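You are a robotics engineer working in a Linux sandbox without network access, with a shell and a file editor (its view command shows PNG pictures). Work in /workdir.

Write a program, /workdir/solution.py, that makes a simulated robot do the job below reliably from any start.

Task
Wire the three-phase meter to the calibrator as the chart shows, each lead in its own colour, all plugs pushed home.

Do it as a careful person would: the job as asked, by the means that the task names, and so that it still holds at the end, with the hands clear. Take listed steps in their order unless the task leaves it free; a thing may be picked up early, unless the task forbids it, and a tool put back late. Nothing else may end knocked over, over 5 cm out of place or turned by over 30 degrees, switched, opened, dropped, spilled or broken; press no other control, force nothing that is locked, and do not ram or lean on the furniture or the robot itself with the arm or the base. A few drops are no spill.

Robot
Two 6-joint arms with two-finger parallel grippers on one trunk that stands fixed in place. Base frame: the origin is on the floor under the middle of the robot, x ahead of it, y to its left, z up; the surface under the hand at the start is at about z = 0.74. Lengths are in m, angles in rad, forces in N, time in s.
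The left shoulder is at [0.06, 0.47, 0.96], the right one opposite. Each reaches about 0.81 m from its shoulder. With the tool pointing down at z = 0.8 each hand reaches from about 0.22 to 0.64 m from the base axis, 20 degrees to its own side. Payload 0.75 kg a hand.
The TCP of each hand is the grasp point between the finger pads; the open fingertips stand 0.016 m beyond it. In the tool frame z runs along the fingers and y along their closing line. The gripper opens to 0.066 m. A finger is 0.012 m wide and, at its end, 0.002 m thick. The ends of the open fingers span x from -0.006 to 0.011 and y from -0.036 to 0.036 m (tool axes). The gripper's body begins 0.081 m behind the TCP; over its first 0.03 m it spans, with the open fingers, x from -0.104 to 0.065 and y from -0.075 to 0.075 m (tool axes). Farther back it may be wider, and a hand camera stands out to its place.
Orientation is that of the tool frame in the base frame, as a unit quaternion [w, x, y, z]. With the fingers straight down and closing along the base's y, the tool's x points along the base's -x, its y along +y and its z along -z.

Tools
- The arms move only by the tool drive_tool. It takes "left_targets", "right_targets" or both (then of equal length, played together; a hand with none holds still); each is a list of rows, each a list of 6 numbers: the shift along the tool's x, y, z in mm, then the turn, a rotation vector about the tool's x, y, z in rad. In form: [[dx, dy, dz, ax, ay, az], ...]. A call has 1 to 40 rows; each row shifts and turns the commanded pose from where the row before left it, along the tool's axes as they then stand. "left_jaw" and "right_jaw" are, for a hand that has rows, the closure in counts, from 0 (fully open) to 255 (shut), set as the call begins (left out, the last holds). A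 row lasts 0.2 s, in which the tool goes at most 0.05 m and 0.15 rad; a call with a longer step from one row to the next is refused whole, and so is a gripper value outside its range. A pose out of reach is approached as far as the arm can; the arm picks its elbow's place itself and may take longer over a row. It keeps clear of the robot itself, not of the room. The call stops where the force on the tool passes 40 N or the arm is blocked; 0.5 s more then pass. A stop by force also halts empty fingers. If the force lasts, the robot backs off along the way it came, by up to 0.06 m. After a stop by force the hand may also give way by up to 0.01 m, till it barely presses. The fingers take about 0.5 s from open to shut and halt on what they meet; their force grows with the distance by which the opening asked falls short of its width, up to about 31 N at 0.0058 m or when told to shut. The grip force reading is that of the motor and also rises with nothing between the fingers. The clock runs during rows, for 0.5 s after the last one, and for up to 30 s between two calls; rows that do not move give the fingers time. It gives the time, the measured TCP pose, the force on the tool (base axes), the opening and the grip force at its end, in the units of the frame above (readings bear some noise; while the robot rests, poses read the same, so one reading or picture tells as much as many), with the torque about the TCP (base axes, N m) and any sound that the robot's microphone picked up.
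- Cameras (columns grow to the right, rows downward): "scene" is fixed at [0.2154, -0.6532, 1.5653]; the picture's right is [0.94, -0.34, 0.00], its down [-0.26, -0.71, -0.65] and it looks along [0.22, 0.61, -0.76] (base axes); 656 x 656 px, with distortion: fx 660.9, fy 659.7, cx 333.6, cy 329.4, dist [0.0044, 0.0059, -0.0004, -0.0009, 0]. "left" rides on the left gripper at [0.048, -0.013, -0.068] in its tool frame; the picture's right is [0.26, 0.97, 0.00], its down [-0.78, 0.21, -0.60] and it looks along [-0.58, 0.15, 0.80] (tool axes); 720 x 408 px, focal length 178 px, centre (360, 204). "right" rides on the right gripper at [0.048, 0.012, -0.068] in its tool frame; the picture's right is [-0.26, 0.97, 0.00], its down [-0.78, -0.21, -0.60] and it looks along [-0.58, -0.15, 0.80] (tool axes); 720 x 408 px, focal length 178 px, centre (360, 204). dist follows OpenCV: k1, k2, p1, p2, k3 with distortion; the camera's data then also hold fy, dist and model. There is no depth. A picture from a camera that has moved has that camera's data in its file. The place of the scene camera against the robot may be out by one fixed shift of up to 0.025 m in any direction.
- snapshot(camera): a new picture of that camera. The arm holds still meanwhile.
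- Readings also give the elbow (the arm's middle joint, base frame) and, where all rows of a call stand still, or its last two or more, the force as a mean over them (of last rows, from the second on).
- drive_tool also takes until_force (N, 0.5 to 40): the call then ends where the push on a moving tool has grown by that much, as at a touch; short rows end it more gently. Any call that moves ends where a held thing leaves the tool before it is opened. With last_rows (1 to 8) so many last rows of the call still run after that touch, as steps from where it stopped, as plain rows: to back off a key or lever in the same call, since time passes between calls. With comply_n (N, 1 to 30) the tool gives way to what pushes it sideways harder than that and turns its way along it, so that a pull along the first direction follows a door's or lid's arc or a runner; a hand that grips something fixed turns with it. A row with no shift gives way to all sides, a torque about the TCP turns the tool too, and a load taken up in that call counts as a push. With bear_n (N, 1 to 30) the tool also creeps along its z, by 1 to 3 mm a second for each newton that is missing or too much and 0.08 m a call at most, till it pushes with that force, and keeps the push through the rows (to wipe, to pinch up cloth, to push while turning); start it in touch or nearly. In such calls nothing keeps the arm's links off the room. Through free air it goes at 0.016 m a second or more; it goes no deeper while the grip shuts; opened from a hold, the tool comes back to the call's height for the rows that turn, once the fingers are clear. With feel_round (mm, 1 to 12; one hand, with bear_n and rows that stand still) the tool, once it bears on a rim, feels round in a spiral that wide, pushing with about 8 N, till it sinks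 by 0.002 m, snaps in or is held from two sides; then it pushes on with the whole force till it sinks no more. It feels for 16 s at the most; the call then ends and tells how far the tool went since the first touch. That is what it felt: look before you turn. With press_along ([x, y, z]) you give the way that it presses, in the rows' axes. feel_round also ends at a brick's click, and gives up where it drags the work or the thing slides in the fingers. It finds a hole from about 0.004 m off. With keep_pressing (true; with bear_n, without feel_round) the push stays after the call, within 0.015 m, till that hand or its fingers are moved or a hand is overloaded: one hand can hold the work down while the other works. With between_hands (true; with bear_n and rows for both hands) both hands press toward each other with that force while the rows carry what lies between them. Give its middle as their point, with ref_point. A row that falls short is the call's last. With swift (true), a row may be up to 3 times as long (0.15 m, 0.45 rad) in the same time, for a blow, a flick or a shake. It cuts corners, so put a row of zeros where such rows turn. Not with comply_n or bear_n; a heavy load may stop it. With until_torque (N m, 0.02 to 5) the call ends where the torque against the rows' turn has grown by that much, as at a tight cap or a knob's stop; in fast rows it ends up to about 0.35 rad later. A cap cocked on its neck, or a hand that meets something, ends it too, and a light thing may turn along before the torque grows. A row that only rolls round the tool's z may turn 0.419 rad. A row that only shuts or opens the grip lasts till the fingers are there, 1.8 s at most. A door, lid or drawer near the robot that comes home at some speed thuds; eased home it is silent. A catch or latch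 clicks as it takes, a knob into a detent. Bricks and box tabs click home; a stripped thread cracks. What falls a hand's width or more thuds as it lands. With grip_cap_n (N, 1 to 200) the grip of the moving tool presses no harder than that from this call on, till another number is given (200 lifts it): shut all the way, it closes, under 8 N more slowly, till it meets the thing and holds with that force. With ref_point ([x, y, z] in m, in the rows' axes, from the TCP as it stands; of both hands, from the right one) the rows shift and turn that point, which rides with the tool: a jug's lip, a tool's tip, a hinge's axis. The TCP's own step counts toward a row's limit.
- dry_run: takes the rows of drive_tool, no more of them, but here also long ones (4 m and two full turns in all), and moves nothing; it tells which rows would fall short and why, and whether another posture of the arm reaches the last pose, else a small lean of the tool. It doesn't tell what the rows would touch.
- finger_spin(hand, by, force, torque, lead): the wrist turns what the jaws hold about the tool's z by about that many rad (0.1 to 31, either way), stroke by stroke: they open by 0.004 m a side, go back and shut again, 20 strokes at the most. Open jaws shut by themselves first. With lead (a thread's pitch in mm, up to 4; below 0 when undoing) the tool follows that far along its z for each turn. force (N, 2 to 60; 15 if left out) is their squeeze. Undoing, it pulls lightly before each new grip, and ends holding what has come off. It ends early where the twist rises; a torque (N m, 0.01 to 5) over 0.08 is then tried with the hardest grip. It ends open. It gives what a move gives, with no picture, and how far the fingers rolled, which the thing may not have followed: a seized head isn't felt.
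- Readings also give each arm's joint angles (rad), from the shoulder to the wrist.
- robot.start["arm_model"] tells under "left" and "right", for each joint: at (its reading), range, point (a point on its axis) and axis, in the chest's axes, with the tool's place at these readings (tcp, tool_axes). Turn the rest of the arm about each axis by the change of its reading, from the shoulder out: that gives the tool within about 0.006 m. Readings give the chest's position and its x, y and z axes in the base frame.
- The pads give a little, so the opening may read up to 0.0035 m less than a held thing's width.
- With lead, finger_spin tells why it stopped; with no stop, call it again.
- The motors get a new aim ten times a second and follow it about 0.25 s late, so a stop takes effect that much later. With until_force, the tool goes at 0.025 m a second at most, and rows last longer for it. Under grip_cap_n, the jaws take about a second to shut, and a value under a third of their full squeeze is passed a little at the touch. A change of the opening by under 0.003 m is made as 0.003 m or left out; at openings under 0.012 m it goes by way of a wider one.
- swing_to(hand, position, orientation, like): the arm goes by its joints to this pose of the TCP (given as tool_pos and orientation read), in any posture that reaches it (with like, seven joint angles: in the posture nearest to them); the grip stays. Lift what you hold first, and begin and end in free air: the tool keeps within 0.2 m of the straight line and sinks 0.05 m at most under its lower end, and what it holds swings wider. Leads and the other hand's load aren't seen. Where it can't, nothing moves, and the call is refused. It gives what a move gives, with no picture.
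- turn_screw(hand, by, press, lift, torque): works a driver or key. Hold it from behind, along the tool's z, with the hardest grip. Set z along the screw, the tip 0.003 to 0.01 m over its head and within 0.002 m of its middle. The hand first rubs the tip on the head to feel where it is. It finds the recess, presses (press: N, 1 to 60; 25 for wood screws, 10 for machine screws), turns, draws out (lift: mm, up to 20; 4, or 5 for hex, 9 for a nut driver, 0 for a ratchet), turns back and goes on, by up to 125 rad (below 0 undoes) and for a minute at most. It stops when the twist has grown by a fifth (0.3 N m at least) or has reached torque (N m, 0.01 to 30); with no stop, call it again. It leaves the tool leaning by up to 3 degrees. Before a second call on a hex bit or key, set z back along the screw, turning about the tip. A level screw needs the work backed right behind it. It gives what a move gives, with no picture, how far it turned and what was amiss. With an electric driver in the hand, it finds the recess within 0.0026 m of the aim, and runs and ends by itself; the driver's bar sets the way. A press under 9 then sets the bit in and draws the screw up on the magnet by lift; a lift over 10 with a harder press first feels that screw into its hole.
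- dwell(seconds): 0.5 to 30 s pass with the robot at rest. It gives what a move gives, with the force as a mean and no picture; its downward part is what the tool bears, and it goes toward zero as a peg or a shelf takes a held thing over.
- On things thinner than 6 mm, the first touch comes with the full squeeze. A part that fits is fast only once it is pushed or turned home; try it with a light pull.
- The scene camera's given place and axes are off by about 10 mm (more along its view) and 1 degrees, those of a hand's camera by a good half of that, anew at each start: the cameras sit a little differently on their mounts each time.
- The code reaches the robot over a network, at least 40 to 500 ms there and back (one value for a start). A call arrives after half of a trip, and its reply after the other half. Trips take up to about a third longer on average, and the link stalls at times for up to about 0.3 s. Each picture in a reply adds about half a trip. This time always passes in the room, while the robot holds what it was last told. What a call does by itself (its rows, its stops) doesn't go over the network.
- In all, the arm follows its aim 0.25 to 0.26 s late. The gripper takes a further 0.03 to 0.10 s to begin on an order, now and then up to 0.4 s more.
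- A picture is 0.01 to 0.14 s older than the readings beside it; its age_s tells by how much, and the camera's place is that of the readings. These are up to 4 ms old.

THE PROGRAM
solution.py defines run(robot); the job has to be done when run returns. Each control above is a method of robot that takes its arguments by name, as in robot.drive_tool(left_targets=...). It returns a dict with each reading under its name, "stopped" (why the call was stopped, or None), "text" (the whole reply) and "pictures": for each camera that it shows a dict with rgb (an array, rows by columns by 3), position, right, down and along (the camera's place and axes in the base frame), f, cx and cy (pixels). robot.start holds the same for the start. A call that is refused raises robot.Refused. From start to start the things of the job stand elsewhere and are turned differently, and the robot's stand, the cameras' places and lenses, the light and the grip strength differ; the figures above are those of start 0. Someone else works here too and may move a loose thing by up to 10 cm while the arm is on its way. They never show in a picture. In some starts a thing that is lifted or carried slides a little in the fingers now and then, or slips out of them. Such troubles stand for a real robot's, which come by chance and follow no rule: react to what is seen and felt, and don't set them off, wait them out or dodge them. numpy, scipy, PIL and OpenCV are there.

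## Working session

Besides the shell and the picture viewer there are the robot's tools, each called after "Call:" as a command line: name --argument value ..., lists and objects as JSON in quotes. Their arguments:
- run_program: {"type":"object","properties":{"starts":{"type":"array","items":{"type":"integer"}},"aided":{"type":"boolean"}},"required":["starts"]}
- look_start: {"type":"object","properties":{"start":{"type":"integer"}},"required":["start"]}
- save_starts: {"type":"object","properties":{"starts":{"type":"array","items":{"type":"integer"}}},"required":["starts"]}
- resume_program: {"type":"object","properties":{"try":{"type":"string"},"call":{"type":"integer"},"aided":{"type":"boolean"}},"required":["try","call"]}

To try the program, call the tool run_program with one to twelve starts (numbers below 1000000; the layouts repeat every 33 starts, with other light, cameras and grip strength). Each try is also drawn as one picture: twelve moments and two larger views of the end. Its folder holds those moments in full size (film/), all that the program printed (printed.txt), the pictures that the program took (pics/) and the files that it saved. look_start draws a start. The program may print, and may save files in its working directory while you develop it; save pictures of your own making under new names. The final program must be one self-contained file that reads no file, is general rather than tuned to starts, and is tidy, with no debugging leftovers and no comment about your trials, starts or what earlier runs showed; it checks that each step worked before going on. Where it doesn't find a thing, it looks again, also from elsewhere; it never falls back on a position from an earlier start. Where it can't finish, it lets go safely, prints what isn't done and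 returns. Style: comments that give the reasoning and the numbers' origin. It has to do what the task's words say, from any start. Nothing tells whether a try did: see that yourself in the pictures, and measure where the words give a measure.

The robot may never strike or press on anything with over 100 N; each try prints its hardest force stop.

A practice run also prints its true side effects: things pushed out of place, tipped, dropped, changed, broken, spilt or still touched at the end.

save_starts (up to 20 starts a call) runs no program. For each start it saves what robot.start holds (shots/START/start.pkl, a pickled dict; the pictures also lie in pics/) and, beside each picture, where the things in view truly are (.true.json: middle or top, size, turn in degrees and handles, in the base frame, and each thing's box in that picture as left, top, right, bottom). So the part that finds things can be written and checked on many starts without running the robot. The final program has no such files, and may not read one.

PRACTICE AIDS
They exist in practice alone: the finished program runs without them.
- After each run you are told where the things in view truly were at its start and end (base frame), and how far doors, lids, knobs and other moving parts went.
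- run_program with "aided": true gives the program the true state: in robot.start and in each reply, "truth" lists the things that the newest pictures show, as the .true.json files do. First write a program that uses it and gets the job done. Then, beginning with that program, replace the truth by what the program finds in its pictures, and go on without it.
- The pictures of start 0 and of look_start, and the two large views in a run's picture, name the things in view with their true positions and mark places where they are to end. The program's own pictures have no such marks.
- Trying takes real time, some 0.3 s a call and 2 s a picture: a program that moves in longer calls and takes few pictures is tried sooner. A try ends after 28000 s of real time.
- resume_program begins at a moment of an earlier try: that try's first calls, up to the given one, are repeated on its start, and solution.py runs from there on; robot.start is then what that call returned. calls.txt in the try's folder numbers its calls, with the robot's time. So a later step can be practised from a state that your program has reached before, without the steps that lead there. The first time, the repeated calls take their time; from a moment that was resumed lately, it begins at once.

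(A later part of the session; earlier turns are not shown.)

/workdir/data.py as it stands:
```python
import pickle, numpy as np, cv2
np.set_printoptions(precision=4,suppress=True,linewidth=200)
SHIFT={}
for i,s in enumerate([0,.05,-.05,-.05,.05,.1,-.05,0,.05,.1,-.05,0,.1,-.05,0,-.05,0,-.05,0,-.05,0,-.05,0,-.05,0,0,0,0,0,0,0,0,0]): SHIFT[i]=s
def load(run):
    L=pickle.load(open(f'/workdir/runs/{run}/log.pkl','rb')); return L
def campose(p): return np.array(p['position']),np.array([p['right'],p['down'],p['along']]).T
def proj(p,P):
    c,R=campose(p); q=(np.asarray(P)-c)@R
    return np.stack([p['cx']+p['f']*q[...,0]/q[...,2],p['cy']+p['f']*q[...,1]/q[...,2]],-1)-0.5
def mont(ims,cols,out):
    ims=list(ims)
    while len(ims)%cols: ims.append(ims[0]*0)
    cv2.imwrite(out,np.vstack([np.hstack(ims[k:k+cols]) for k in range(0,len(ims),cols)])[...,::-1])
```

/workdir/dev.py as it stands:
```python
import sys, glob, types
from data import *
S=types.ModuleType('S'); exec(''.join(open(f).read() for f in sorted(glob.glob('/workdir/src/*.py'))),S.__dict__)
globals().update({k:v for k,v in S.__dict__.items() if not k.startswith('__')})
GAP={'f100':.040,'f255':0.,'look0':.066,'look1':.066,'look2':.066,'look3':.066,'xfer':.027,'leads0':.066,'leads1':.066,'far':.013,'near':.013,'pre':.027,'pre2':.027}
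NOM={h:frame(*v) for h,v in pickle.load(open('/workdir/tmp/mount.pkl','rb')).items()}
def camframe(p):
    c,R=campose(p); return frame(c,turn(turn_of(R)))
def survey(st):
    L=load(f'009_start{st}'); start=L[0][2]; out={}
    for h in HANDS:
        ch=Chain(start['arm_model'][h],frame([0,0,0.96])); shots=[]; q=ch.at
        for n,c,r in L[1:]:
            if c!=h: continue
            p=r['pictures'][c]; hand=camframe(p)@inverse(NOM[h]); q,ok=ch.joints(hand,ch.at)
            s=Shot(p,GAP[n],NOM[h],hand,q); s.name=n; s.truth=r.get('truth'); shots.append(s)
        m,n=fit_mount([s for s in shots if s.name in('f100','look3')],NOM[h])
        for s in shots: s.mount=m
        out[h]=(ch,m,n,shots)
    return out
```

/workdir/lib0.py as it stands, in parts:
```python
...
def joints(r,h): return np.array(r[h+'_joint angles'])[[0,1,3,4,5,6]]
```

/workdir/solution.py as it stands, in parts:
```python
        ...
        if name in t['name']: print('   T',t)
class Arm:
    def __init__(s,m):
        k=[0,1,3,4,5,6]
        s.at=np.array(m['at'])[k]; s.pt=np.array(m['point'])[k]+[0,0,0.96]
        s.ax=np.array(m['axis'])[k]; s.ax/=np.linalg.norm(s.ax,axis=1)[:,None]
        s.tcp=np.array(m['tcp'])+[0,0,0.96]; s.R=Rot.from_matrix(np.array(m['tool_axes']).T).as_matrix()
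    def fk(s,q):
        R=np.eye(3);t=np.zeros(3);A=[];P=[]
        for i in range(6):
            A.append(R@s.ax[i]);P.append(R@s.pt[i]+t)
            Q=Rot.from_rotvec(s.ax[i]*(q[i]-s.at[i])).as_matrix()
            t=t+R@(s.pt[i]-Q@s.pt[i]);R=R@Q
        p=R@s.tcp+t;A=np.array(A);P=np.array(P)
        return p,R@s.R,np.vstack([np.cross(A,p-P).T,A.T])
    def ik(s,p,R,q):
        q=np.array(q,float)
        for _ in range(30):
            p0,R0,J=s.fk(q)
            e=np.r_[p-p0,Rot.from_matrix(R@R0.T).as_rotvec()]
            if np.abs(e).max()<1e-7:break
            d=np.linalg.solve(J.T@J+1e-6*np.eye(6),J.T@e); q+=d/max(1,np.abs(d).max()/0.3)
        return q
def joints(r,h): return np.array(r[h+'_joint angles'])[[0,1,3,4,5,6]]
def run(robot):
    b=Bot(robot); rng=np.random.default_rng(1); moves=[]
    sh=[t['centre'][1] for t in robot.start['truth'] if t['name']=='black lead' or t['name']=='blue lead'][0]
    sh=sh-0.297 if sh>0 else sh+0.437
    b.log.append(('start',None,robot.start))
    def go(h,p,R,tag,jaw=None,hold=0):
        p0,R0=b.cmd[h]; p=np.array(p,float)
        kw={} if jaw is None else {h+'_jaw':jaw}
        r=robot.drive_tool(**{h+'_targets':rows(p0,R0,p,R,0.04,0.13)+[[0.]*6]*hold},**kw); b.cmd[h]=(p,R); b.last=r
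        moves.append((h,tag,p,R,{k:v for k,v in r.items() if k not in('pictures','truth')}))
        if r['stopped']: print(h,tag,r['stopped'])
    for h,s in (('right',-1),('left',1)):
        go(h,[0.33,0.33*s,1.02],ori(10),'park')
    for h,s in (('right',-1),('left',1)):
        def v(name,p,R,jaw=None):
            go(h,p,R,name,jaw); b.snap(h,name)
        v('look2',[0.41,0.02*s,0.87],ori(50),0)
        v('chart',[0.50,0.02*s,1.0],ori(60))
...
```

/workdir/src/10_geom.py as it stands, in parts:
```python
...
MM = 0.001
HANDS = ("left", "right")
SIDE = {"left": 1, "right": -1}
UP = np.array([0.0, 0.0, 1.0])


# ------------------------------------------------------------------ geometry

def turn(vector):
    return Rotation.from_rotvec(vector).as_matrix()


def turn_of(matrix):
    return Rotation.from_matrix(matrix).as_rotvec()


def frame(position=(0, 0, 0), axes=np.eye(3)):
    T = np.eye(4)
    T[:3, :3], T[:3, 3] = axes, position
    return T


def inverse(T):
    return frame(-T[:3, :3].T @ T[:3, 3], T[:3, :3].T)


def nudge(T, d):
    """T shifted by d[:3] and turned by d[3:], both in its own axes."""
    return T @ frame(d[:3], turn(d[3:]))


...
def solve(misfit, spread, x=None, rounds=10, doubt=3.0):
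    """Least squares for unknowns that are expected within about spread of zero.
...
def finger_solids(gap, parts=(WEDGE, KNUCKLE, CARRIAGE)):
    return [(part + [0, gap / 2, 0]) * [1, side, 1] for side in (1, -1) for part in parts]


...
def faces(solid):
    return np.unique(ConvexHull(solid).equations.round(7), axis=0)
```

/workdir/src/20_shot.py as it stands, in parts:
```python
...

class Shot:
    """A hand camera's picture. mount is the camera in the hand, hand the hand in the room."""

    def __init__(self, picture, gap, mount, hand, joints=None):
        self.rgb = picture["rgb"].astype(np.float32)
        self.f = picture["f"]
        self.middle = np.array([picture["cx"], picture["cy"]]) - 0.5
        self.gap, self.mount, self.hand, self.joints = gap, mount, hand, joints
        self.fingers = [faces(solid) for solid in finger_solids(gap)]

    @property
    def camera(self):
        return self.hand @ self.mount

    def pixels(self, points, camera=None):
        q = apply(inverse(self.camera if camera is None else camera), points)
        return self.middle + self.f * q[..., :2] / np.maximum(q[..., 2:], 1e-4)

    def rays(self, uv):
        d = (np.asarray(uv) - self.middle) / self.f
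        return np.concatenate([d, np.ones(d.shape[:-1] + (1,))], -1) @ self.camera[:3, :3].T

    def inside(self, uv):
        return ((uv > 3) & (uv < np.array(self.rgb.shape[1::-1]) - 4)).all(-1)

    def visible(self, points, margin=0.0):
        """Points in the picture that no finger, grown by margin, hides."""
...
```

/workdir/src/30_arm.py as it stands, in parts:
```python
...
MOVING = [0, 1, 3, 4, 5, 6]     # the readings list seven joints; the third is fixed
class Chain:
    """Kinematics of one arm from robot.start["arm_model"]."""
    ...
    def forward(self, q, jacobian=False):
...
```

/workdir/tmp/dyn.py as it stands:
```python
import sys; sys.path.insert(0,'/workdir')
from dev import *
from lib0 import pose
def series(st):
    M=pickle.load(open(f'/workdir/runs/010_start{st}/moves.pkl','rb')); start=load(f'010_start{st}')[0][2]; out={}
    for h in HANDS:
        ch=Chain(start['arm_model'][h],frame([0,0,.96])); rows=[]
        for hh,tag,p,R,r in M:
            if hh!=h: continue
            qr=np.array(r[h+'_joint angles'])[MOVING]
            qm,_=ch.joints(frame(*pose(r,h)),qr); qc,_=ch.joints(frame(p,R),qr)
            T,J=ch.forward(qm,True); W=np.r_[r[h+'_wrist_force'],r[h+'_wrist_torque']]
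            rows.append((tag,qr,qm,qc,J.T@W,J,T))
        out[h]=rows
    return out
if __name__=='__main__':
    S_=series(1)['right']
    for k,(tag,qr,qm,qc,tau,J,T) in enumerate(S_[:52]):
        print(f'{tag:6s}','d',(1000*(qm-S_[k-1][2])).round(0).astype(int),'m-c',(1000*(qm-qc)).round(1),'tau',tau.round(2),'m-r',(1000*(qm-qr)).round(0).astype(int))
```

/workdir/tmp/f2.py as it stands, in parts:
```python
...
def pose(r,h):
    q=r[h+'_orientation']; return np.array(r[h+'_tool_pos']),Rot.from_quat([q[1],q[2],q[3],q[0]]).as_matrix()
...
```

```bash
cd /workdir && cat > tmp/dyn2.py <<'E'
import sys; sys.path.insert(0,'/workdir'); sys.path.insert(0,'/workdir/tmp')
from dyn import *
def grav(J,T):
    r=T[:3,:3]@np.array([0,0,-0.12]); return -(J[:3]+np.cross(J[3:].T,r).T)[2]*10
for st in (1,3,5,13):
  SS=series(st)
  for h in HANDS:
    R=SS[h]; A=[];b=[];tags=[]
    for k in range(1,len(R)):
        tag,qr,qm,qc,tau,J,T=R[k]; d=qm-R[k-1][2]
        if tag=='hold': continue
        g=grav(J,T); Ji=np.linalg.inv(J)
        X=np.zeros((6,6)); X[:3,:3]=np.eye(3); X[3:,3:]=np.eye(3); X[:3,3:]=-np.cross(np.eye(3),T[:3,3]-[.45,0,.85]).T*-1
        for i in range(6):
            if abs(d[i])<0.004 or (tag!='rand' and abs(d[i])<0.15): continue
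            row=np.zeros(24); row[i]=-np.sign(d[i]); row[6+i]=g[i]; row[12+i]=1; row[18:]=(Ji@X)[i]
            A.append(row); b.append((qm-qc)[i]*1000); tags.append((i,tag=='rand'))
    A=np.array(A);b=np.array(b);tags=np.array(tags)
    x=np.linalg.solve(A.T@A+1e-2*np.eye(24),A.T@b); r=b-A@x
    print(st,h[0],'half',x[:6].round(1),'g',x[6:12].round(1),'c',x[12:18].round(1),'tw',x[18:].round(1))
    print('      rms rand',np.array([r[(tags[:,0]==i)&(tags[:,1]==1)].std() for i in range(6)]).round(1),'big',np.array([r[(tags[:,0]==i)&(tags[:,1]==0)].std() for i in range(6)]).round(1))
E
python tmp/dyn2.py; grep -i -m3 -A12 "drive_tool" runs/010_start1/calls.txt | head -5; python - <<'E'
import pickle
M=pickle.load(open('/workdir/runs/010_start1/moves.pkl','rb'))
print(M[30][4]['text']); print(M[31][4]['text'])
E
```

```text
1 l half [ 3.1 13.6 10.4  4.6  2.2  7.2] g [ 0.   5.5 -5.4 17.4 20.1 -0.3] c [ 1.7 -4.7 24.3 11.4  1.3 -2.2] tw [  4.8  -2.2  12.9 -10.9 -24.   -3.1]
      rms rand [1.8 3.3 5.4 4.4 4.6 5. ] big [2.7 4.1 7.1 3.8 5.1 4.6]
1 r half [ 3.6 13.9 10.7  3.5  2.7  5.1] g [  0.    4.9 -15.4  23.2  18.6   0.6] c [ 1.7  3.7 46.5  6.7  4.5 -1.6] tw [  3.4   2.9  16.1  21.  -24.2   2.2]
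      rms rand [2.8 4.3 7.2 3.8 5.7 5.3] big [3.2 5.1 7.6 3.  6.  7.5]
3 l half [ 5.  14.8  9.9  4.2  3.   7.6] g [ 0.   8.4 -1.  26.2 21.6  0.9] c [  0.1 -22.   13.3  -5.5   7.6  -0.3] tw [  3.7  -5.6  15.5 -29.7 -17.8   0.4]
      rms rand [2.2 3.6 6.  4.1 4.  5.4] big [3.2 2.5 5.3 5.  4.3 6.5]
3 r half [ 2.7 13.6  8.8  3.3  3.1  6.6] g [ 0.   5.9  5.2 36.6 18.9 -0. ] c [-1.3 -4.1 -5.8 -5.1 -1.5 -1.8] tw [  3.3   3.8  14.2  16.  -18.6  -1.3]
      rms rand [2.1 3.4 6.3 4.3 5.  4.7] big [3.3 4.3 5.4 3.7 3.1 4.9]
5 l half [ 4.5 15.8 11.3  3.4  4.1  5.3] g [ 0.   4.9  1.5 40.9 18.2  0.1] c [ 1.3  5.  11.4  4.8 -1.5 -0.7] tw [  7.6  -1.9  17.7 -10.2 -36.5  -4.1]
      rms rand [2.3 3.9 5.8 4.3 4.3 5.5] big [3.4 4.1 6.9 3.9 4.8 6. ]
5 r half [ 2.4 14.1 10.1  3.5  3.1  6.2] g [ 0.   7.3  9.3 14.1 30.8  0. ] c [  0.4 -20.8 -20.9  -0.3   5.9   0.5] tw [  2.    3.    9.3  21.2 -10.2   0.2]
      rms rand [2.6 2.8 6.4 5.1 4.  5.8] big [2.2 3.8 8.8 3.2 5.8 4.1]
13 l half [ 3.6 13.2  9.6  4.4  3.2  7.3] g [ 0.   3.1  1.9 23.9  8.5 -0.1] c [ 0.9 14.8 -1.7  6.7 -0.3 -0.6] tw [  3.7  -1.6  16.  -15.4 -22.1  -2. ]
      rms rand [2.9 3.6 6.8 4.4 5.7 5.5] big [4.  3.6 6.5 3.4 4.6 5.1]
13 r half [ 2.3 13.  10.9  3.3  4.   5.9] g [ 0.   2.2  1.6  8.1 10.5  0.9] c [ 1.8  2.1 10.1 12.1 -3.4  0.4] tw [  4.4   1.9   8.2   4.6 -17.5   3.1]
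      rms rand [2.7 6.8 7.4 4.3 5.5 4.7] big [ 4.8  6.2 10.   6.1  5.7  9.1]
1 1.9 s drive_tool
2 3.9 s drive_tool
3 6.4 s drive_tool
4 6.7 s snapshot
5 8.3 s drive_tool
time_s: 61.3
left_tool_pos: [0.3292, 0.33, 1.0191]
left_orientation: [0.086, -0.001, 0.996, -0.002]
left_wrist_force: [-1.1, -0.3, 0.4]
left_mean force: [0.4, -0.13, -0.15]
left_wrist_torque: [0.0, -0.01, 0.0]
left_grip_width: 0.066
left_gripper_force: 0.0
left_joint angles: [0.534, -0.272, 0.0, 2.007, -0.087, 1.257, 0.555]
left_elbow: [0.0399, 0.482, 1.2651]
right_tool_pos: [0.4673, -0.2234, 0.8244]
right_orientation: [0.171, 0.003, 0.985, 0.001]
right_wrist_force: [3.0, 1.6, -0.9]
right_mean force: [2.37, 1.66, -1.4]
right_wrist_torque: [0.01, 0.01, 0.01]
right_grip_width: 0.0269
right_gripper_force: 0.0
right_joint angles: [0.627, 0.463, 0.0, 1.792, -0.34, 0.634, 0.881]
right_elbow: [0.2123, -0.3601, 1.202]
right joints allow a turn about the tool's z of: [2.094, -3.84]
chest position: [-0.0002, -0.0, 0.9598]
chest axes: [[1.0, 0.0, 0.0], [0.0, 1.0, 0.0], [0.0, 0.0, 1.0]]
head pan, tilt: [0.052, 0.7]
time_s: 62.8
left_tool_pos: [0.3292, 0.33, 1.0191]
left_orientation: [0.086, -0.001, 0.996, -0.002]
left_wrist_force: [-0.3, 0.7, -0.1]
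left_mean force: [0.02, -0.28, 0.11]
left_wrist_torque: [-0.04, -0.02, 0.0]
left_grip_width: 0.066
left_gripper_force: 0.2
left_joint angles: [0.534, -0.272, 0.0, 2.007, -0.087, 1.257, 0.555]
left_elbow: [0.0399, 0.482, 1.2651]
right_tool_pos: [0.4662, -0.2247, 0.8238]
right_orientation: [0.167, 0.002, 0.986, 0.002]
right_wrist_force: [1.6, 1.5, -1.0]
right_mean force: [1.34, 1.31, -1.4]
right_wrist_torque: [0.03, -0.03, 0.03]
right_grip_width: 0.0269
right_gripper_force: 0.0
right_joint angles: [0.623, 0.463, 0.0, 1.792, -0.325, 0.637, 0.866]
right_elbow: [0.212, -0.3612, 1.202]
right joints allow a turn about the tool's z of: [2.094, -3.84]
chest position: [-0.0002, -0.0, 0.9598]
chest axes: [[1.0, 0.0, 0.0], [0.0, 1.0, 0.0], [0.0, 0.0, 1.0]]
head pan, tilt: [0.052, 0.7]
```

```bash
cd /workdir && cat > tmp/dyn3.py <<'E'
import sys; sys.path.insert(0,'/workdir'); sys.path.insert(0,'/workdir/tmp')
from dyn import *
st,h=int(sys.argv[1]),sys.argv[2]
M=[m for m in pickle.load(open(f'/workdir/runs/010_start{st}/moves.pkl','rb')) if m[0]==h]
R=series(st)[h]
np.set_printoptions(formatter={'float':lambda v:f'{v:5.0f}'})
for k in range(1,len(M)):
    _,tag,p,Rc,r=M[k]; pm,Rm=pose(r,h)
    if k>52: break
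    print(f'{tag:5s}','step',(p-M[k-1][2])*1000,'err',np.array2string((pm-p)*1000,formatter={'float':lambda v:f'{v:5.1f}'}),turn_of(Rm@Rc.T)*1000,'dqc',(R[k][3]-R[k-1][3])*1000,'m-c',(R[k][2]-R[k][3])*1000,'q5 %.2f'%R[k][2][4], 'dt %.1f'%(r['time_s']-M[k-1][4]['time_s']))
E
python tmp/dyn3.py 3 left
```

```text
look2 step [   80  -310  -150] err [ -0.1   4.6   2.0] [    4     8     2] dqc [  622   951  -563  -973  -331  1239] m-c [   -5   -15    16     9    -2    -9] q5 0.93 dt 143.8
chart step [   90     0   130] err [ -1.8   0.0 -18.1] [   17    23    -2] dqc [ -123   -29  -313   -14    76  -311] m-c [    0    19    14     8    -6     5] q5 1.00 dt 1.9
cal   step [  -80    80   -70] err [ -1.2  -2.3  -4.4] [    4     1     8] dqc [ -136  -405   778   235  -651  -401] m-c [    9    13    -4   -28     8    40] q5 0.36 dt 2.0
cal   step [    0  -100   -70] err [  3.5   1.8   2.2] [    7     2    -2] dqc [  187   790 -1278   321  1155   566] m-c [   -6     6   -19    -1    13   -17] q5 1.52 dt 3.1
cal   step [   20    50   -20] err [ -0.2  -0.1  -8.4] [   15    14    -1] dqc [ -226  -473  1012   314 -1167  -518] m-c [   -0    21   -14    11    12   -12] q5 0.36 dt 2.3
cal   step [    0    70     0] err [  0.5   2.6   2.4] [  -11     4    18] dqc [   88   145  -298  -395   830     0] m-c [   -7    -9     5    11     1     6] q5 1.17 dt 2.5
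cal   step [   30   -40     0] err [ -2.1  -0.5   2.5] [    4    -5     0] dqc [ -166   131  -352   540    79  -333] m-c [    6    -8     8    -7     1     7] q5 1.25 dt 1.9
cal   step [  -10    55   -10] err [ -2.8  -2.6  -6.0] [    4    15    -4] dqc [  -85  -369   870    67 -1050  -804] m-c [    6    14    -7    22     7   -17] q5 0.21 dt 2.6
cal   step [  -60  -105   -10] err [ -0.7   2.3   3.5] [    3    -2    -3] dqc [  225   124  -231   -66   196   105] m-c [   -1   -13     9    -3     4    -3] q5 0.40 dt 1.9
cal   step [   60    10    10] err [ -1.6   1.1   1.8] [    1     5    -6] dqc [   16   203  -458  -367   554  1049] m-c [   -0    -9     9     6     1   -10] q5 0.95 dt 2.5
f100  step [  -60    80    50] err [ -0.5  -1.5  -6.1] [    6     6     4] dqc [ -138  -251   215   431   260  -351] m-c [    3    16    -6     0    -2     7] q5 1.21 dt 1.9
top   step [  -30   -70   -10] err [ -3.8   1.8   1.8] [   -2     4    -6] dqc [  135   131  -198     0    67   135] m-c [    2   -15    21     5    -5    -5] q5 1.27 dt 1.5
via   step [   30   141    50] err [ -0.1  -0.1  -3.9] [    2    10     8] dqc [ -248  -333   389    -0   -56  -248] m-c [   -2    10    -2     5     1     4] q5 1.22 dt 1.9
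top   step [  120     0   -20] err [ -2.3  -1.7  -0.5] [   -6     6     5] dqc [ -174   527  -841    86   466  -170] m-c [    2    -5    12     9    -5     5] q5 1.68 dt 1.5
top   step [  -80     0   -20] err [  0.8   1.3  -6.1] [   -0    16    -4] dqc [   79  -282   584    13  -308    49] m-c [   -6    17    -6     7     4   -13] q5 1.38 dt 1.9
f150  step [  120     0   -20] err [ -3.5  -2.9   3.5] [   -8    10     4] dqc [  -83   328  -549   -99    75   -57] m-c [    3    -6     1    12    11     6] q5 1.47 dt 2.1
pre   step [    5    14   -35] err [ -2.4  -1.3 -11.2] [    2    30    -4] dqc [    4  -112   345   -97  -383    44] m-c [   -1    30   -21    16    18   -12] q5 1.09 dt 1.5
pre   step [  -10     0   -30] err [ -2.2   0.6  -9.8] [    4    25    -1] dqc [   26   -29   179   -80  -218    87] m-c [   -2    23   -13    15    12   -13] q5 0.87 dt 1.3
via   step [ -105   -14   125] err [  1.5   0.4  -5.2] [   -2     6     4] dqc [  127  -392   227    57   248    72] m-c [   -5    11    -0     6    -8    -2] q5 1.09 dt 2.2
goto  step [   20    29   -90] err [ -0.7  -6.5   7.9] [  -14    -3   -11] dqc [  -34    74   254  -219  -450   163] m-c [    7   -13    -9    21     8   -19] q5 0.66 dt 1.3
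rand  step [    0    -4     0] err [ -1.9  -1.3   3.5] [   -9    -2    -0] dqc [    5     7   -14    10    10   -10] m-c [    3   -12     7     7    -3    -2] q5 0.66 dt 1.0
rand  step [   -4     7   -14] err [  3.0  -1.2   6.0] [  -16     0     5] dqc [   14    21    27   -94   -16    76] m-c [   -7    -9   -10    26     5   -21] q5 0.65 dt 1.5
rand  step [   13    -3    -5] err [ -3.7  -2.5   3.0] [   -4     4    -4] dqc [  -32    41   -65    99    14  -106] m-c [    7   -10     6    10     5    -5] q5 0.67 dt 1.0
rand  step [  -10     2    17] err [  0.9  -1.6  -4.9] [   -1    18    -4] dqc [   11   -67    58   -17   -14    37] m-c [   -4    18   -17    26     8   -28] q5 0.65 dt 1.5
rand  step [   -7    -3    -3] err [  1.0   0.6  -5.0] [   -3    15     6] dqc [   23     2     8   -30    11    59] m-c [   -7    15   -10    20     2   -15] q5 0.66 dt 0.9
rand  step [    9     6    -3] err [ -2.8  -2.7   1.4] [  -11     2     3] dqc [  -38    30   -53    86    43  -131] m-c [    5    -7     6    12    -3     1] q5 0.70 dt 1.6
rand  step [   -3    -4     7] err [  0.9   0.6  -7.2] [    1    19     9] dqc [   18   -34    45   -51   -56    74] m-c [   -6    22   -14    18     6   -10] q5 0.65 dt 1.0
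hold  step [    0     0     0] err [  0.6   0.5  -7.0] [    1    19     7] dqc [   -0    -0     0    -0    -0     0] m-c [   -5    21   -13    18     6   -12] q5 0.65 dt 1.5
hold  step [    0     0     0] err [  0.0   0.3  -6.7] [    1    19     7] dqc [   -0     0    -0     0     0    -0] m-c [   -4    19   -11    18     6   -10] q5 0.65 dt 4.9
rand  step [    9     0     3] err [ -3.0   1.1  -2.1] [   -5    14    -1] dqc [   -2    20   -46   -22    41    27] m-c [   -4    -2     8    21    -1   -18] q5 0.68 dt 1.6
rand  step [  -15   -12    -6] err [ -0.7   0.3  -6.4] [   -1    17     2] dqc [   44   -17    65   -64   -75    88] m-c [   -4    15    -5    21    -1   -16] q5 0.61 dt 0.9
rand  step [    3    16     4] err [ -1.9  -3.1  -5.7] [   -2    13    -1] dqc [  -46   -18     6    75    20  -108] m-c [    5    15    -6    13    -1    -4] q5 0.63 dt 1.5
rand  step [    2   -13    -5] err [ -1.0   3.5   1.8] [   -8     8     3] dqc [   24    35   -41   -17    16    51] m-c [  -10   -11    10    21    -3   -20] q5 0.64 dt 1.1
rand  step [   13     9    10] err [ -5.1  -0.9  -3.3] [   -5    15     3] dqc [  -57   -10   -32   116    14  -155] m-c [    4    -0    11    16    -2    -3] q5 0.66 dt 1.5
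rand  step [  -11     5   -10] err [  2.0  -0.3  -0.5] [  -11    12     3] dqc [   28    -6    58  -109   -31   113] m-c [   -9     6   -12    31     4   -28] q5 0.63 dt 0.9
rand  step [   -8    -9     6] err [ -0.4   2.2  -6.6] [    4    14     3] dqc [   27   -13    -4     6    30    -1] m-c [   -5    14    -1     9    -1    -9] q5 0.66 dt 1.6
hold  step [    0     0     0] err [ -0.4   2.1  -6.3] [    4    14     3] dqc [   -0    -0    -0    -0     0    -0] m-c [   -5    14    -2    10     0    -9] q5 0.66 dt 1.6
hold  step [    0     0     0] err [ -0.5   1.9  -5.7] [    4    14     3] dqc [   -0     0    -0     0     0    -0] m-c [   -5    13    -2    10     2    -9] q5 0.66 dt 4.9
rand  step [    2    17    -1] err [ -1.0  -2.6  -3.9] [   -2    10    -2] dqc [  -61   -28    49   100   -54   -91] m-c [    3    12    -7    13     1    -8] q5 0.61 dt 0.9
rand  step [    8   -14     2] err [ -1.9   2.0   1.3] [   -3     6     1] dqc [   38    38   -70   -72    51    59] m-c [   -4    -9     9    12     1   -11] q5 0.66 dt 1.6
rand  step [    2     9    -6] err [ -1.0  -6.4   6.1] [  -15    -6   -12] dqc [  -14     5    16   -21   -16    26] m-c [    8   -12    -4    16    -1   -14] q5 0.64 dt 0.9
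rand  step [    4   -26     9] err [ -3.4   2.8   1.1] [   -4     6     9] dqc [   28    50  -142    94   138  -136] m-c [   -3   -12    17     8    -1     2] q5 0.78 dt 1.6
rand  step [   -9    22    -8] err [ -3.0  -3.4  -5.1] [    2    19   -11] dqc [  -18   -59   153   -84  -143   128] m-c [    5    13    -8    22     7   -23] q5 0.64 dt 0.9
rand  step [   -3     0     4] err [ -0.2   2.8  -5.9] [    1    12     1] dqc [   16    -4    -7   -39    38    42] m-c [   -8    11     2    10    -6   -12] q5 0.67 dt 1.6
rand  step [   -6    -7    -2] err [ -2.4   3.6  -4.4] [    2    16    15] dqc [   16     6    -8    21    14   -42] m-c [   -5     5     6    11     4     2] q5 0.69 dt 1.0
hold  step [    0     0     0] err [ -2.5   2.9  -4.3] [    1    16    11] dqc [   -0    -0    -0     0     0    -0] m-c [   -5     5     6    13     2    -3] q5 0.69 dt 1.6
hold  step [    0     0     0] err [ -2.0   2.1  -3.5] [   -1    14    10] dqc [   -0     0    -0     0     0    -0] m-c [   -4     4     4    14     2    -3] q5 0.69 dt 4.9
rand  step [   11     5     1] err [ -4.2  -3.1  -2.9] [   -0    13    -2] dqc [  -31    -1     3    17   -45   -19] m-c [    8     5     0    12     5    -3] q5 0.65 dt 1.5
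goto  step [   -1  -182     0] err [  0.4   0.7   2.6] [    3    -1    -4] dqc [  276   391  -733    20   405   175] m-c [   -1    -4    -1    -0     5    -6] q5 1.05 dt 1.8
rand  step [    0     1    -2] err [  1.6  -1.7   5.1] [   -4     3    -1] dqc [    2     0     8   -12    -9     5] m-c [   -2     1   -22    10    17   -12] q5 1.06 dt 0.9
rand  step [   -3    15    -7] err [ -2.9  -3.0  -9.6] [   11    15    -5] dqc [  -18   -30    79    13   -33    -4] m-c [    6    27   -21     7    11    -5] q5 1.02 dt 1.6
rand  step [   15   -31   -15] err [  1.0   2.5   0.9] [   -1     9     2] dqc [   29   149  -226   -46    63     9] m-c [   -6    -5     4    10     2    -9] q5 1.07 dt 0.9
```

```bash
cd /workdir && cut -c1-220 runs/008_start0/printed.txt | head -50; tail -32 runs/008_start0/solution.py
```

```text
go right [ 0.5117 -0.1967  0.7976] err mm [-11.6   3.2  -1.3] deg [ 0.0091  1.5305 -0.0073] F [-12.3, -5.0, 4.2] w 0.0119 None t 53.4 [] 2.46
   T [([0.507, -0.19, 0.785], -91.0, 89)]
go right [ 0.5017 -0.1967  0.7976] err mm [-1.6  2.9 -2.3] deg [0.191  0.7208 0.2618] F [-1.6, 0.6, 5.0] w 0.0119 None t 54.8 [] 3.41
   T [([0.507, -0.19, 0.784], -91.0, 90)]
go right [ 0.4967 -0.1967  0.7976] err mm [ 2.6  2.7 -2.4] deg [0.5267 0.1354 0.3241] F [4.9, 2.4, 0.9] w 0.0119 None t 55.9 [] 3.06
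   T [([0.507, -0.191, 0.784], -90.0, 91)]
go right [ 0.4917 -0.1967  0.7976] err mm [ 0.7  2.4 -2.7] deg [0.5267 0.1354 0.3241] F [1.4, 1.0, 1.0] w 0.0119 None t 57.0 [] 2.89
   T [([0.5, -0.191, 0.784], -90.0, 91)]
go right [ 0.5157 -0.1967  0.7976] err mm [-14.4   3.6  -1.9] deg [-0.1024  1.8703 -0.029 ] F [-15.4, -7.8, 5.9] w 0.0119 None t 58.7 [] 4.91
   T [([0.508, -0.19, 0.784], -91.0, 89)]
go right [ 0.5017 -0.1967  0.7976] err mm [-0.7  3.2 -3.1] deg [0.191  0.7208 0.2618] F [0.3, 1.9, 2.7] w 0.0119 None t 60.1 [] 3.04
   T [([0.508, -0.19, 0.783], -91.0, 91)]
go right [ 0.4967 -0.1967  0.7976] err mm [ 2.7  2.5 -3.1] deg [0.3944 0.2493 0.4164] F [5.1, 4.4, -1.4] w 0.0119 None t 61.2 [] 2.72
   T [([0.507, -0.19, 0.783], -90.0, 92)]
go right [ 0.4917 -0.1967  0.7976] err mm [ 0.4  2.6 -2.9] deg [0.3034 0.6074 0.2822] F [2.2, 1.8, -0.5] w 0.0119 None t 62.3 [] 2.74
   T [([0.499, -0.19, 0.783], -91.0, 91)]
go right [ 0.5247 -0.1967  0.7976] err mm [-22.    4.4  -3.6] deg [-0.8139  2.9285  0.0726] F [-25.6, -13.3, 12.1] w 0.0119 None t 64.5 [] 5.79
   T [([0.509, -0.19, 0.783], -91.0, 92)]
go right [ 0.5017 -0.1967  0.7976] err mm [ 0.4  2.9 -3.8] deg [0.456  0.6058 0.0766] F [4.8, 3.4, -0.9] w 0.0119 None t 66.2 [] 4.81
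   T [([0.509, -0.19, 0.783], -91.0, 93)]
go right [ 0.4967 -0.1967  0.7976] err mm [ 5.1  2.5 -3.7] deg [0.5267 0.1354 0.3241] F [9.7, 5.7, -2.7] w 0.0119 None t 67.3 [] 2.82
   T [([0.509, -0.19, 0.783], -90.0, 92)]
go right [ 0.4917 -0.1967  0.7976] err mm [ 1.4  2.5 -3.6] deg [0.3028 0.4945 0.2828] F [2.6, 2.4, -0.7] w 0.0119 None t 68.4 [] 3.24
   T [([0.5, -0.191, 0.783], -90.0, 92)]
go right [ 0.4877 -0.1967  0.7976] err mm [ 0.   0.1 -6.6] deg [-0.0137  0.9471  0.1079] F [2.4, 2.4, -0.9] w 0.0119 None t 69.3 [] 2.03
   T [([0.495, -0.193, 0.78], -90.0, 91)]
go right [ 0.4837 -0.1967  0.7976] err mm [ 0.3 -0.3 -6.6] deg [ 0.0062  0.9465 -0.0049] F [2.9, 1.9, -1.8] w 0.0119 None t 70.3 [] 2.37
   T [([0.491, -0.193, 0.78], -90.0, 91)]
go right [ 0.4797 -0.1967  0.7976] err mm [ 0.2 -0.2 -6.1] deg [-0.1066  0.9469 -0.0249] F [3.1, 2.2, -1.3] w 0.0119 None t 71.2 [] 1.63
   T [([0.486, -0.193, 0.78], -90.0, 91)]
go right [ 0.4757 -0.1967  0.7976] err mm [-0.4 -1.1 -5.1] deg [-0.107   0.8339 -0.0243] F [3.2, 1.9, -2.4] w 0.0119 None t 72.1 [] 1.82
   T [([0.482, -0.194, 0.781], -90.0, 91)]
    def fk(s,q):
        R=np.eye(3);t=np.zeros(3);A=[];P=[]
        for i in range(6):
            A.append(R@s.ax[i]);P.append(R@s.pt[i]+t)
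            Q=Rot.from_rotvec(s.ax[i]*(q[i]-s.at[i])).as_matrix()
            t=t+R@(s.pt[i]-Q@s.pt[i]);R=R@Q
        p=R@s.tcp+t;A=np.array(A);P=np.array(P)
        return p,R@s.R,np.vstack([np.cross(A,p-P).T,A.T])
    def ik(s,p,R,q):
        q=np.array(q,float)
        for _ in range(30):
            p0,R0,J=s.fk(q)
            e=np.r_[p-p0,Rot.from_matrix(R@R0.T).as_rotvec()]
            if np.abs(e).max()<1e-7:break
            d=np.linalg.solve(J.T@J+1e-6*np.eye(6),J.T@e); q+=d/max(1,np.abs(d).max()/0.3)
        return q
def joints(r,h): return np.array(r[h+'_joint angles'])[[0,1,3,4,5,6]]
def tr(r,name='yellow plug'):
    print('   T',[(t['centre'],t['yaw'],t['tilt']) for t in r.get('truth',[]) if name in t['name']][-1:])
def extra(r):
    x=[l for l in r['text'].split('\n') if not l.startswith(('left','right','chest','time'))]
    if x: print(x)
def run(robot):
    b=Bot(robot); b.cmd=pickle.load(open('/workdir/runs/006_start0/cmd.pkl','rb'))
    h='right'
    p,R=b.cmd[h]
    def mv(dx,**kw):
        r=b.go(h,p+[dx,0.003,0.0],step=0.005,**kw); extra(r); tr(b.snap(h,str(dx)))
    mv(0.001); mv(-0.009); mv(-0.014);mv(-0.019);
    mv(0.005); mv(-0.009); mv(-0.014);mv(-0.019);
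    mv(0.014); mv(-0.009); mv(-0.014);mv(-0.019);mv(-0.023);mv(-0.027);mv(-0.031);mv(-0.035)
    b.save()
```

```bash
cd /workdir && cat > tmp/k.py <<'E'
import sys; sys.path.insert(0,'/workdir')
from dev import *
from lib0 import pose,ori
start=load('004_start0'); import pickle
st=pickle.load(open('/workdir/shots/0/start.pkl','rb')); ch=Chain(st['arm_model']['right'],frame([0,0,.96]))
print(st['arm_model']['right'])
p,R=pickle.load(open('/workdir/runs/006_start0/cmd.pkl','rb'))['right']
def q_of(p,R): return ch.joints(frame(p,R),np.array([.7,.5,1.6,-.3,.7,.9]))[0]
D=[([0.5117,-0.1967,0.7976],[-11.6,3.2,-1.3],[0.0091,1.5305,-0.0073],[-12.3,-5.0,4.2]),
([0.5157,-0.1967,0.7976],[-14.4,3.6,-1.9],[-0.1024,1.8703,-0.029],[-15.4,-7.8,5.9]),
([0.5247,-0.1967,0.7976],[-22.,4.4,-3.6],[-0.8139,2.9285,0.0726],[-25.6,-13.3,12.1]),
([0.5017,-0.1967,0.7976],[-0.7,3.2,-3.1],[0.191,0.7208,0.2618],[0.3,1.9,2.7]),
([0.4967,-0.1967,0.7976],[5.1,2.5,-3.7],[0.5267,0.1354,0.3241],[9.7,5.7,-2.7])]
for pc,e,er,F in D:
    qc=q_of(pc,R); qm=q_of(np.array(pc)+np.array(e)/1000,turn(np.radians(er))@R); T,J=ch.forward(qm,True)
    print('c-m',((qc-qm)*1000).round(1),'tau',(-J[:3].T@F).round(2))
print(J)
E
python tmp/k.py
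```

```text
{'at': [0.90617, 0.28711, 0.0, 1.29067, 0.00105, 1.58598, 0.89867], 'range': [[-3.05433, 3.05433], [-1.81514, 1.22173], [0.0, 0.0], [0.03491, 3.10669], [-3.05433, 3.05433], [-1.8326, 2.19911], [-3.05433, 3.05433]], 'point': [[0.06, -0.47, -0.0481], [0.06, -0.47, 0.0], [0.06, -0.47, 0.0], [0.1476, -0.3582, 0.2709], [0.271, -0.2008, 0.2695], [0.3327, -0.122, 0.2688], [0.3311, -0.1238, 0.1641]], 'axis': [[0.0, 0.0, 1.0], [-0.7871, 0.6168, 0.0], [0.0, 0.0, 0.0], [-0.7871, 0.6168, 0.0], [0.6168, 0.7871, -0.0069], [-0.7871, 0.6168, 0.0011], [-0.0145, -0.0167, -0.9998]], 'slides': [False, False, False, False, False, False, False], 'tcp': [0.3298, -0.1254, 0.0691], 'tool_axes': [[-0.9999, -0.0065, 0.0138], [-0.0068, 0.9998, -0.0166], [-0.0137, -0.0167, -0.9998]]}
c-m [-13.7  10.1 -17.8 -24.2 -13.6   4.3] tau [-1.2   0.07 -3.51 -0.57 -2.12 -0.  ]
c-m [-17.   12.2 -22.9 -26.5 -17.2   2.5] tau [-0.82  0.27 -4.54 -0.56 -2.88 -0.  ]
c-m [-26.8  15.7 -32.3 -29.5 -34.9  -0.1] tau [-1.22  1.57 -6.91 -0.84 -4.85 -0.  ]
c-m [ -1.8 -11.6  13.2 -20.3  -6.4  17.8] tau [-0.75  1.63  1.29 -0.04  0.44  0.  ]
c-m [  6.5 -19.4  23.  -17.6   5.1  22.9] tau [0.16 0.46 3.36 0.33 1.92 0.  ]
[[-0.2758 -0.1336 -0.2985 -0.0885 -0.1202 -0.    ]
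 [ 0.4418 -0.0986 -0.2204  0.0783 -0.1536 -0.0001]
 [ 0.     -0.5192 -0.2922 -0.032  -0.0433 -0.    ]
 [ 0.     -0.5939 -0.5939  0.6373 -0.7228  0.34  ]
 [ 0.      0.8045  0.8045  0.4704  0.6395 -0.0007]
 [ 1.      0.      0.     -0.6104 -0.2618 -0.9404]]
```

```bash
cd /workdir && python - <<'E'
s=open('src/30_arm.py').read()
s+='''

class Arm:
    """One arm with its camera. All poses are true ones, in the room, unless called read."""

    # Expected sizes of what the readings don't tell: the joints' zeros, the place of the arm's
    # foot, the place of the hand on its flange and the pose of the camera on the hand.
    SPREAD = np.r_[0.02, 0.01, 0.01, [0.04] * 3, [5 * MM] * 3, [MM] * 3, [6 * MM] * 3, [0.009] * 3]
    # How far each joint's aim must lead before friction lets it move (rad, measured, rounded down).
    PLAY = np.array([4.5, 12.5, 10, 3, 3, 6]) * 1e-3

    def __init__(self, robot, name):
        self.robot, self.name, self.side = robot, name, SIDE[name]
        start = robot.start
        self.chain = Chain(start["arm_model"][name],
                           frame(start["chest position"], np.array(start["chest axes"]).T))
        self.errors = np.zeros(len(self.SPREAD))
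        self.sag = np.zeros(6)          # where the joints rest, friction aside, against their aim
        self.take(start)
        self.aim = self.read
        self.nominal = inverse(self.read) @ camera_frame(start["pictures"][name])

    def take(self, reply):
        w, x, y, z = reply[self.name + "_orientation"]
        self.read = frame(reply[self.name + "_tool_pos"], Rotation.from_quat([x, y, z, w]).as_matrix())
        self.q = self.chain.joints(self.read, np.array(reply[self.name + "_joint angles"])[MOVING])[0]
        self.gap = reply[self.name + "_grip_width"]
        self.force = np.array(reply.get(self.name + "_mean force", reply[self.name + "_wrist_force"]))

    def pose(self, q=None, errors=None):
        e = self.errors if errors is None else errors
        return frame(e[6:9]) @ self.chain.forward((self.q if q is None else q) + e[:6]) @ frame(e[9:12])

    def mount(self, errors=None):
        return nudge(self.nominal, (self.errors if errors is None else errors)[12:])

    def joints_for(self, pose, near=None):
        e = self.errors
        q, reached = self.chain.joints(frame(-e[6:9]) @ pose @ frame(-e[9:12]),
                                       (self.q if near is None else near) + e[:6])
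        return q - e[:6], reached

    def look(self):
        return self.shot(self.robot.snapshot(camera=self.name)["pictures"][self.name])

    def shot(self, picture):
        q = self.chain.joints(camera_frame(picture) @ inverse(self.nominal), self.q)[0]
        return Shot(picture, self, q)

    def drive(self, aims, gap=None):
        """Lead the arm's aim through these joint angles, one row each, and set the fingers."""
        jaw = {} if gap is None else {self.name + "_jaw": int(round(255 * (1 - gap / OPEN)))}
        for first in range(0, len(aims), 40):
            poses = [self.aim] + [self.chain.forward(q) for q in aims[first:first + 40]]
            steps = [inverse(a) @ b for a, b in zip(poses, poses[1:])]
            rows = [np.r_[T[:3, 3] / MM, turn_of(T[:3, :3])].tolist() for T in steps]
            reply = self.robot.drive_tool(**{self.name + "_targets": rows}, **jaw)
            self.take(reply)
            self.aim, self.q_aim = poses[-1], aims[first:first + 40][-1]
            if reply["stopped"]:
                self.aim, self.q_aim = self.read, self.q     # a stop drops the rest of the aim
                raise Trouble(f"the {self.name} arm was stopped: {reply['stopped']}")

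    def move(self, *poses, gap=None, stride=30 * MM, learn=True):
        """Go in straight lines through these poses, at most stride a row, and end slowly, since
        a quick stop overshoots. Each joint's aim leads by its play in the way that it turns."""
        path = [self.q]
        for pose in straight([self.pose(), *poses], stride):
            q, reached = self.joints_for(pose, path[-1])
            if not reached or np.abs(q - path[-1]).max() > 0.6:
                raise Trouble(f"the {self.name} arm can't reach {pose[:3, 3].round(3)}")
            path.append(q)
        path = np.array(path)
        lead = [np.zeros(6)]
        for step in np.diff(path, axis=0):
            lead.append(np.clip(lead[-1] + step / 0.001, -1, 1))
        aims = path[1:] + np.array(lead[1:]) * self.PLAY - self.sag
        self.drive(aims, gap)
        if learn:
            self.sag += self.q - path[-1]

    def settle(self, pose, within, **options):
        """Move to a pose and correct till the fingertips are that near it."""
        for _ in range(5):
            self.move(pose, stride=5 * MM, **options)
            if np.linalg.norm((self.pose() - pose)[:3, 3]) < within:
                break


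def camera_frame(picture):
    axes = np.array([picture["right"], picture["down"], picture["along"]]).T
    return frame(picture["position"], turn(turn_of(axes)))


def straight(poses, stride):
    """Poses a row apart along straight lines; a turn of 1 rad counts as 0.25 m. The rows
    shrink toward the end by halves, down to under 2 mm."""
    steps = [(b[:3, 3] - a[:3, 3], turn_of(b[:3, :3] @ a[:3, :3].T)) for a, b in zip(poses, poses[1:])]
    run = np.cumsum([0] + [max(np.linalg.norm(d), 0.25 * np.linalg.norm(w), 1e-6) for d, w in steps])
    left, row = [0.0], 1.2 * MM
    while left[-1] + row < run[-1]:
        left.append(left[-1] + row)
        row = min(2 * row, stride)
    for s in run[-1] - np.array(left[::-1]):
        k = min(np.searchsorted(run, s), len(steps)) - 1
        t = (s - run[k]) / (run[k + 1] - run[k])
        yield frame(poses[k][:3, 3] + t * steps[k][0], turn(t * steps[k][1]) @ poses[k][:3, :3])


def hand_at(position, tilt=0.0, yaw=0.0, roll=0.0):
    """A hand pose: fingers down, tipped forward by tilt, rolled about the way ahead, then
    turned about the vertical (degrees)."""
    axes = Rotation.from_euler("ZXY", [yaw, roll, -tilt], degrees=True).as_matrix()
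    return frame(position, axes @ np.diag([-1.0, 1.0, -1.0]))
'''
open('src/30_arm.py','w').write(s)
s=open('src/10_geom.py').read()
s=s.replace('''UP = np.array([0.0, 0.0, 1.0])
''','''UP = np.array([0.0, 0.0, 1.0])
OPEN = 66 * MM


class Trouble(Exception):
    """A step that didn't work out."""
''')
open('src/10_geom.py','w').write(s)
s=open('src/20_shot.py').read()
a=s.index('class Shot:'); b=s.index('    def pixels(')
s=s[:a]+'''class Shot:
    """A hand camera's picture, with the joint angles and the finger gap that it was taken at."""

    def __init__(self, picture, arm, joints):
        self.rgb = picture["rgb"].astype(np.float32)
        self.f = picture["f"]
        self.middle = np.array([picture["cx"], picture["cy"]]) - 0.5
        self.arm, self.joints, self.gap = arm, joints, arm.gap
        self.fingers = [faces(solid) for solid in finger_solids(self.gap)]
        self.locate()

    def locate(self):
        self.hand, self.mount = self.arm.pose(self.joints), self.arm.mount()

    @property
    def camera(self):
        return self.hand @ self.mount

'''+s[b:]
open('src/20_shot.py','w').write(s)
E
cat > build.sh <<'E'
#!/bin/sh
# usage: build.sh [extra dev file appended]
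cd /workdir; cat src/*.py $@ > solution.py; python -m py_compile solution.py
E
chmod +x build.sh
cat > tmp/p_move.py <<'E'

def run(robot):
    np.set_printoptions(precision=1,suppress=True,linewidth=200)
    rng=np.random.default_rng(2); out=open('log.txt','w')
    arms={h:Arm(robot,h) for h in HANDS}
    for a in arms.values(): a.move(hand_at([0.33,0.33*a.side,1.02],10))
    E={}
    for a in arms.values():
        def err(T): return (a.pose()-T)[:3,3]*1000
        for c in ([0.47,0.22*a.side,0.83],[0.47,0.03*a.side,0.83],[0.55,0.40*a.side,0.86]):
            T=hand_at(c,20); a.move(hand_at(np.array(c)+[0,0,0.04],20),T); print('far',err(T),a.sag*1000,file=out)
            for k in range(5):
                T=hand_at(np.array(c)+rng.normal(size=3)*0.008,20)
                es=[]
                for j in range(3):
                    a.move(T,stride=5*MM); es.append(err(T)); E.setdefault(j,[]).append(es[-1])
                print('   ',*es,a.sag*1000,file=out)
            for k in range(1,5):
                T=hand_at(T[:3,3]+[0.004,0,0],20); a.move(T,stride=5*MM); print('  glide',err(T),file=out); E.setdefault('glide',[]).append(err(T))
            for k in range(1,4):
                T=hand_at(T[:3,3]-[0,0,0.008],20); a.move(T,stride=5*MM); print('  down',err(T),file=out); E.setdefault('down',[]).append(err(T))
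            a.move(hand_at([0.43,c[1],0.90],20))
        a.move(hand_at([0.33,0.33*a.side,1.02],10))
    for k,v in E.items(): print(k,np.sqrt((np.array(v)**2).mean(0)),np.abs(v).max(0))
E
./build.sh tmp/p_move.py
```

```text
(no output)
```

Call:
run_program --starts '[1,3]'

```text
start 1: the program ran to its end; ended at 231 s after 148 calls; force stops 0; side effects: none; picture: runs/011_start1/film.png
truly, at the start (base frame, m): red lead middle [0.434, 0.291, 0.751]; red plug middle [0.559, 0.305, 0.754], turned -90.0 degrees; red plug middle [0.559, 0.277, 0.754], turned -90.0 degrees; yellow lead middle [0.434, -0.275, 0.751]; yellow plug middle [0.559, -0.261, 0.754], turned -90.0 degrees; yellow plug middle [0.559, -0.289, 0.754], turned -90.0 degrees; blue lead middle [0.434, 0.347, 0.751]; blue plug middle [0.559, 0.361, 0.754], turned -90.0 degrees; blue plug middle [0.559, 0.333, 0.754], turned -90.0 degrees; black lead middle [0.434, -0.387, 0.751]; black plug middle [0.559, -0.373, 0.754], turned -90.0 degrees; black plug middle [0.559, -0.401, 0.754], turned -90.0 degrees; green lead middle [0.434, 0.235, 0.751]; green plug middle [0.559, 0.249, 0.754], turned -90.0 degrees; green plug middle [0.559, 0.221, 0.754], turned -90.0 degrees; white lead middle [0.434, -0.331, 0.751]
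truly, at the end (base frame, m): red lead middle [0.434, 0.291, 0.751]; red plug middle [0.559, 0.305, 0.754], turned -90.0 degrees; red plug middle [0.559, 0.277, 0.754], turned -90.0 degrees; yellow lead middle [0.434, -0.275, 0.751]; yellow plug middle [0.559, -0.261, 0.754], turned -90.0 degrees; yellow plug middle [0.559, -0.289, 0.754], turned -90.0 degrees; blue lead middle [0.434, 0.347, 0.751]; blue plug middle [0.559, 0.361, 0.754], turned -90.0 degrees; blue plug middle [0.559, 0.333, 0.754], turned -90.0 degrees; black lead middle [0.434, -0.387, 0.751]; black plug middle [0.559, -0.373, 0.754], turned -90.0 degrees; black plug middle [0.559, -0.401, 0.754], turned -90.0 degrees; green lead middle [0.434, 0.235, 0.751]; green plug middle [0.559, 0.249, 0.754], turned -90.0 degrees; green plug middle [0.559, 0.221, 0.754], turned -90.0 degrees; white lead middle [0.434, -0.331, 0.751]
0 [1.1 1.2 1.3] [3.2 2.9 2.9]
1 [0.6 0.7 1.5] [1.6 1.8 3.3]
2 [0.9 1.  1.7] [1.9 2.7 3.6]
glide [0.8 0.8 1. ] [1.8 2.2 2.4]
down [0.7 1.1 1.2] [1.3 2.8 2.4]

start 3: the program ran to its end; ended at 227 s after 148 calls; force stops 0; side effects: none; picture: runs/011_start3/film.png
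truly, at the start (base frame, m): red lead middle [0.434, 0.191, 0.751]; red plug middle [0.559, 0.205, 0.754], turned -90.0 degrees; red plug middle [0.559, 0.177, 0.754], turned -90.0 degrees; yellow lead middle [0.434, -0.375, 0.751]; yellow plug middle [0.559, -0.361, 0.754], turned -90.0 degrees; yellow plug middle [0.559, -0.389, 0.754], turned -90.0 degrees; blue lead middle [0.434, 0.247, 0.751]; blue plug middle [0.559, 0.261, 0.754], turned -90.0 degrees; blue plug middle [0.559, 0.233, 0.754], turned -90.0 degrees; black lead middle [0.434, -0.487, 0.751]; black plug middle [0.559, -0.473, 0.754], turned -90.0 degrees; black plug middle [0.559, -0.501, 0.754], turned -90.0 degrees; green lead middle [0.434, 0.135, 0.751]; green plug middle [0.559, 0.149, 0.754], turned -90.0 degrees; green plug middle [0.559, 0.121, 0.754], turned -90.0 degrees; white lead middle [0.434, -0.431, 0.751]
truly, at the end (base frame, m): red lead middle [0.434, 0.191, 0.751]; red plug middle [0.559, 0.205, 0.754], turned -90.0 degrees; red plug middle [0.559, 0.177, 0.754], turned -90.0 degrees; yellow lead middle [0.434, -0.375, 0.751]; yellow plug middle [0.559, -0.361, 0.754], turned -90.0 degrees; yellow plug middle [0.559, -0.389, 0.754], turned -90.0 degrees; blue lead middle [0.434, 0.247, 0.751]; blue plug middle [0.559, 0.261, 0.754], turned -90.0 degrees; blue plug middle [0.559, 0.233, 0.754], turned -90.0 degrees; black lead middle [0.434, -0.487, 0.751]; black plug middle [0.559, -0.473, 0.754], turned -90.0 degrees; black plug middle [0.559, -0.501, 0.754], turned -90.0 degrees; green lead middle [0.434, 0.135, 0.751]; green plug middle [0.559, 0.149, 0.754], turned -90.0 degrees; green plug middle [0.559, 0.121, 0.754], turned -90.0 degrees; white lead middle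 [0.434, -0.431, 0.751]
0 [1.4 1.4 1.6] [3.  4.5 4.3]
1 [1.1 1.1 1.7] [2.6 3.3 4.5]
2 [1.  1.5 1.9] [1.9 5.1 5.3]
glide [0.9 0.8 1.3] [3.  1.5 4.6]
down [1.6 1.3 2.3] [3.6 3.  5.2]
```

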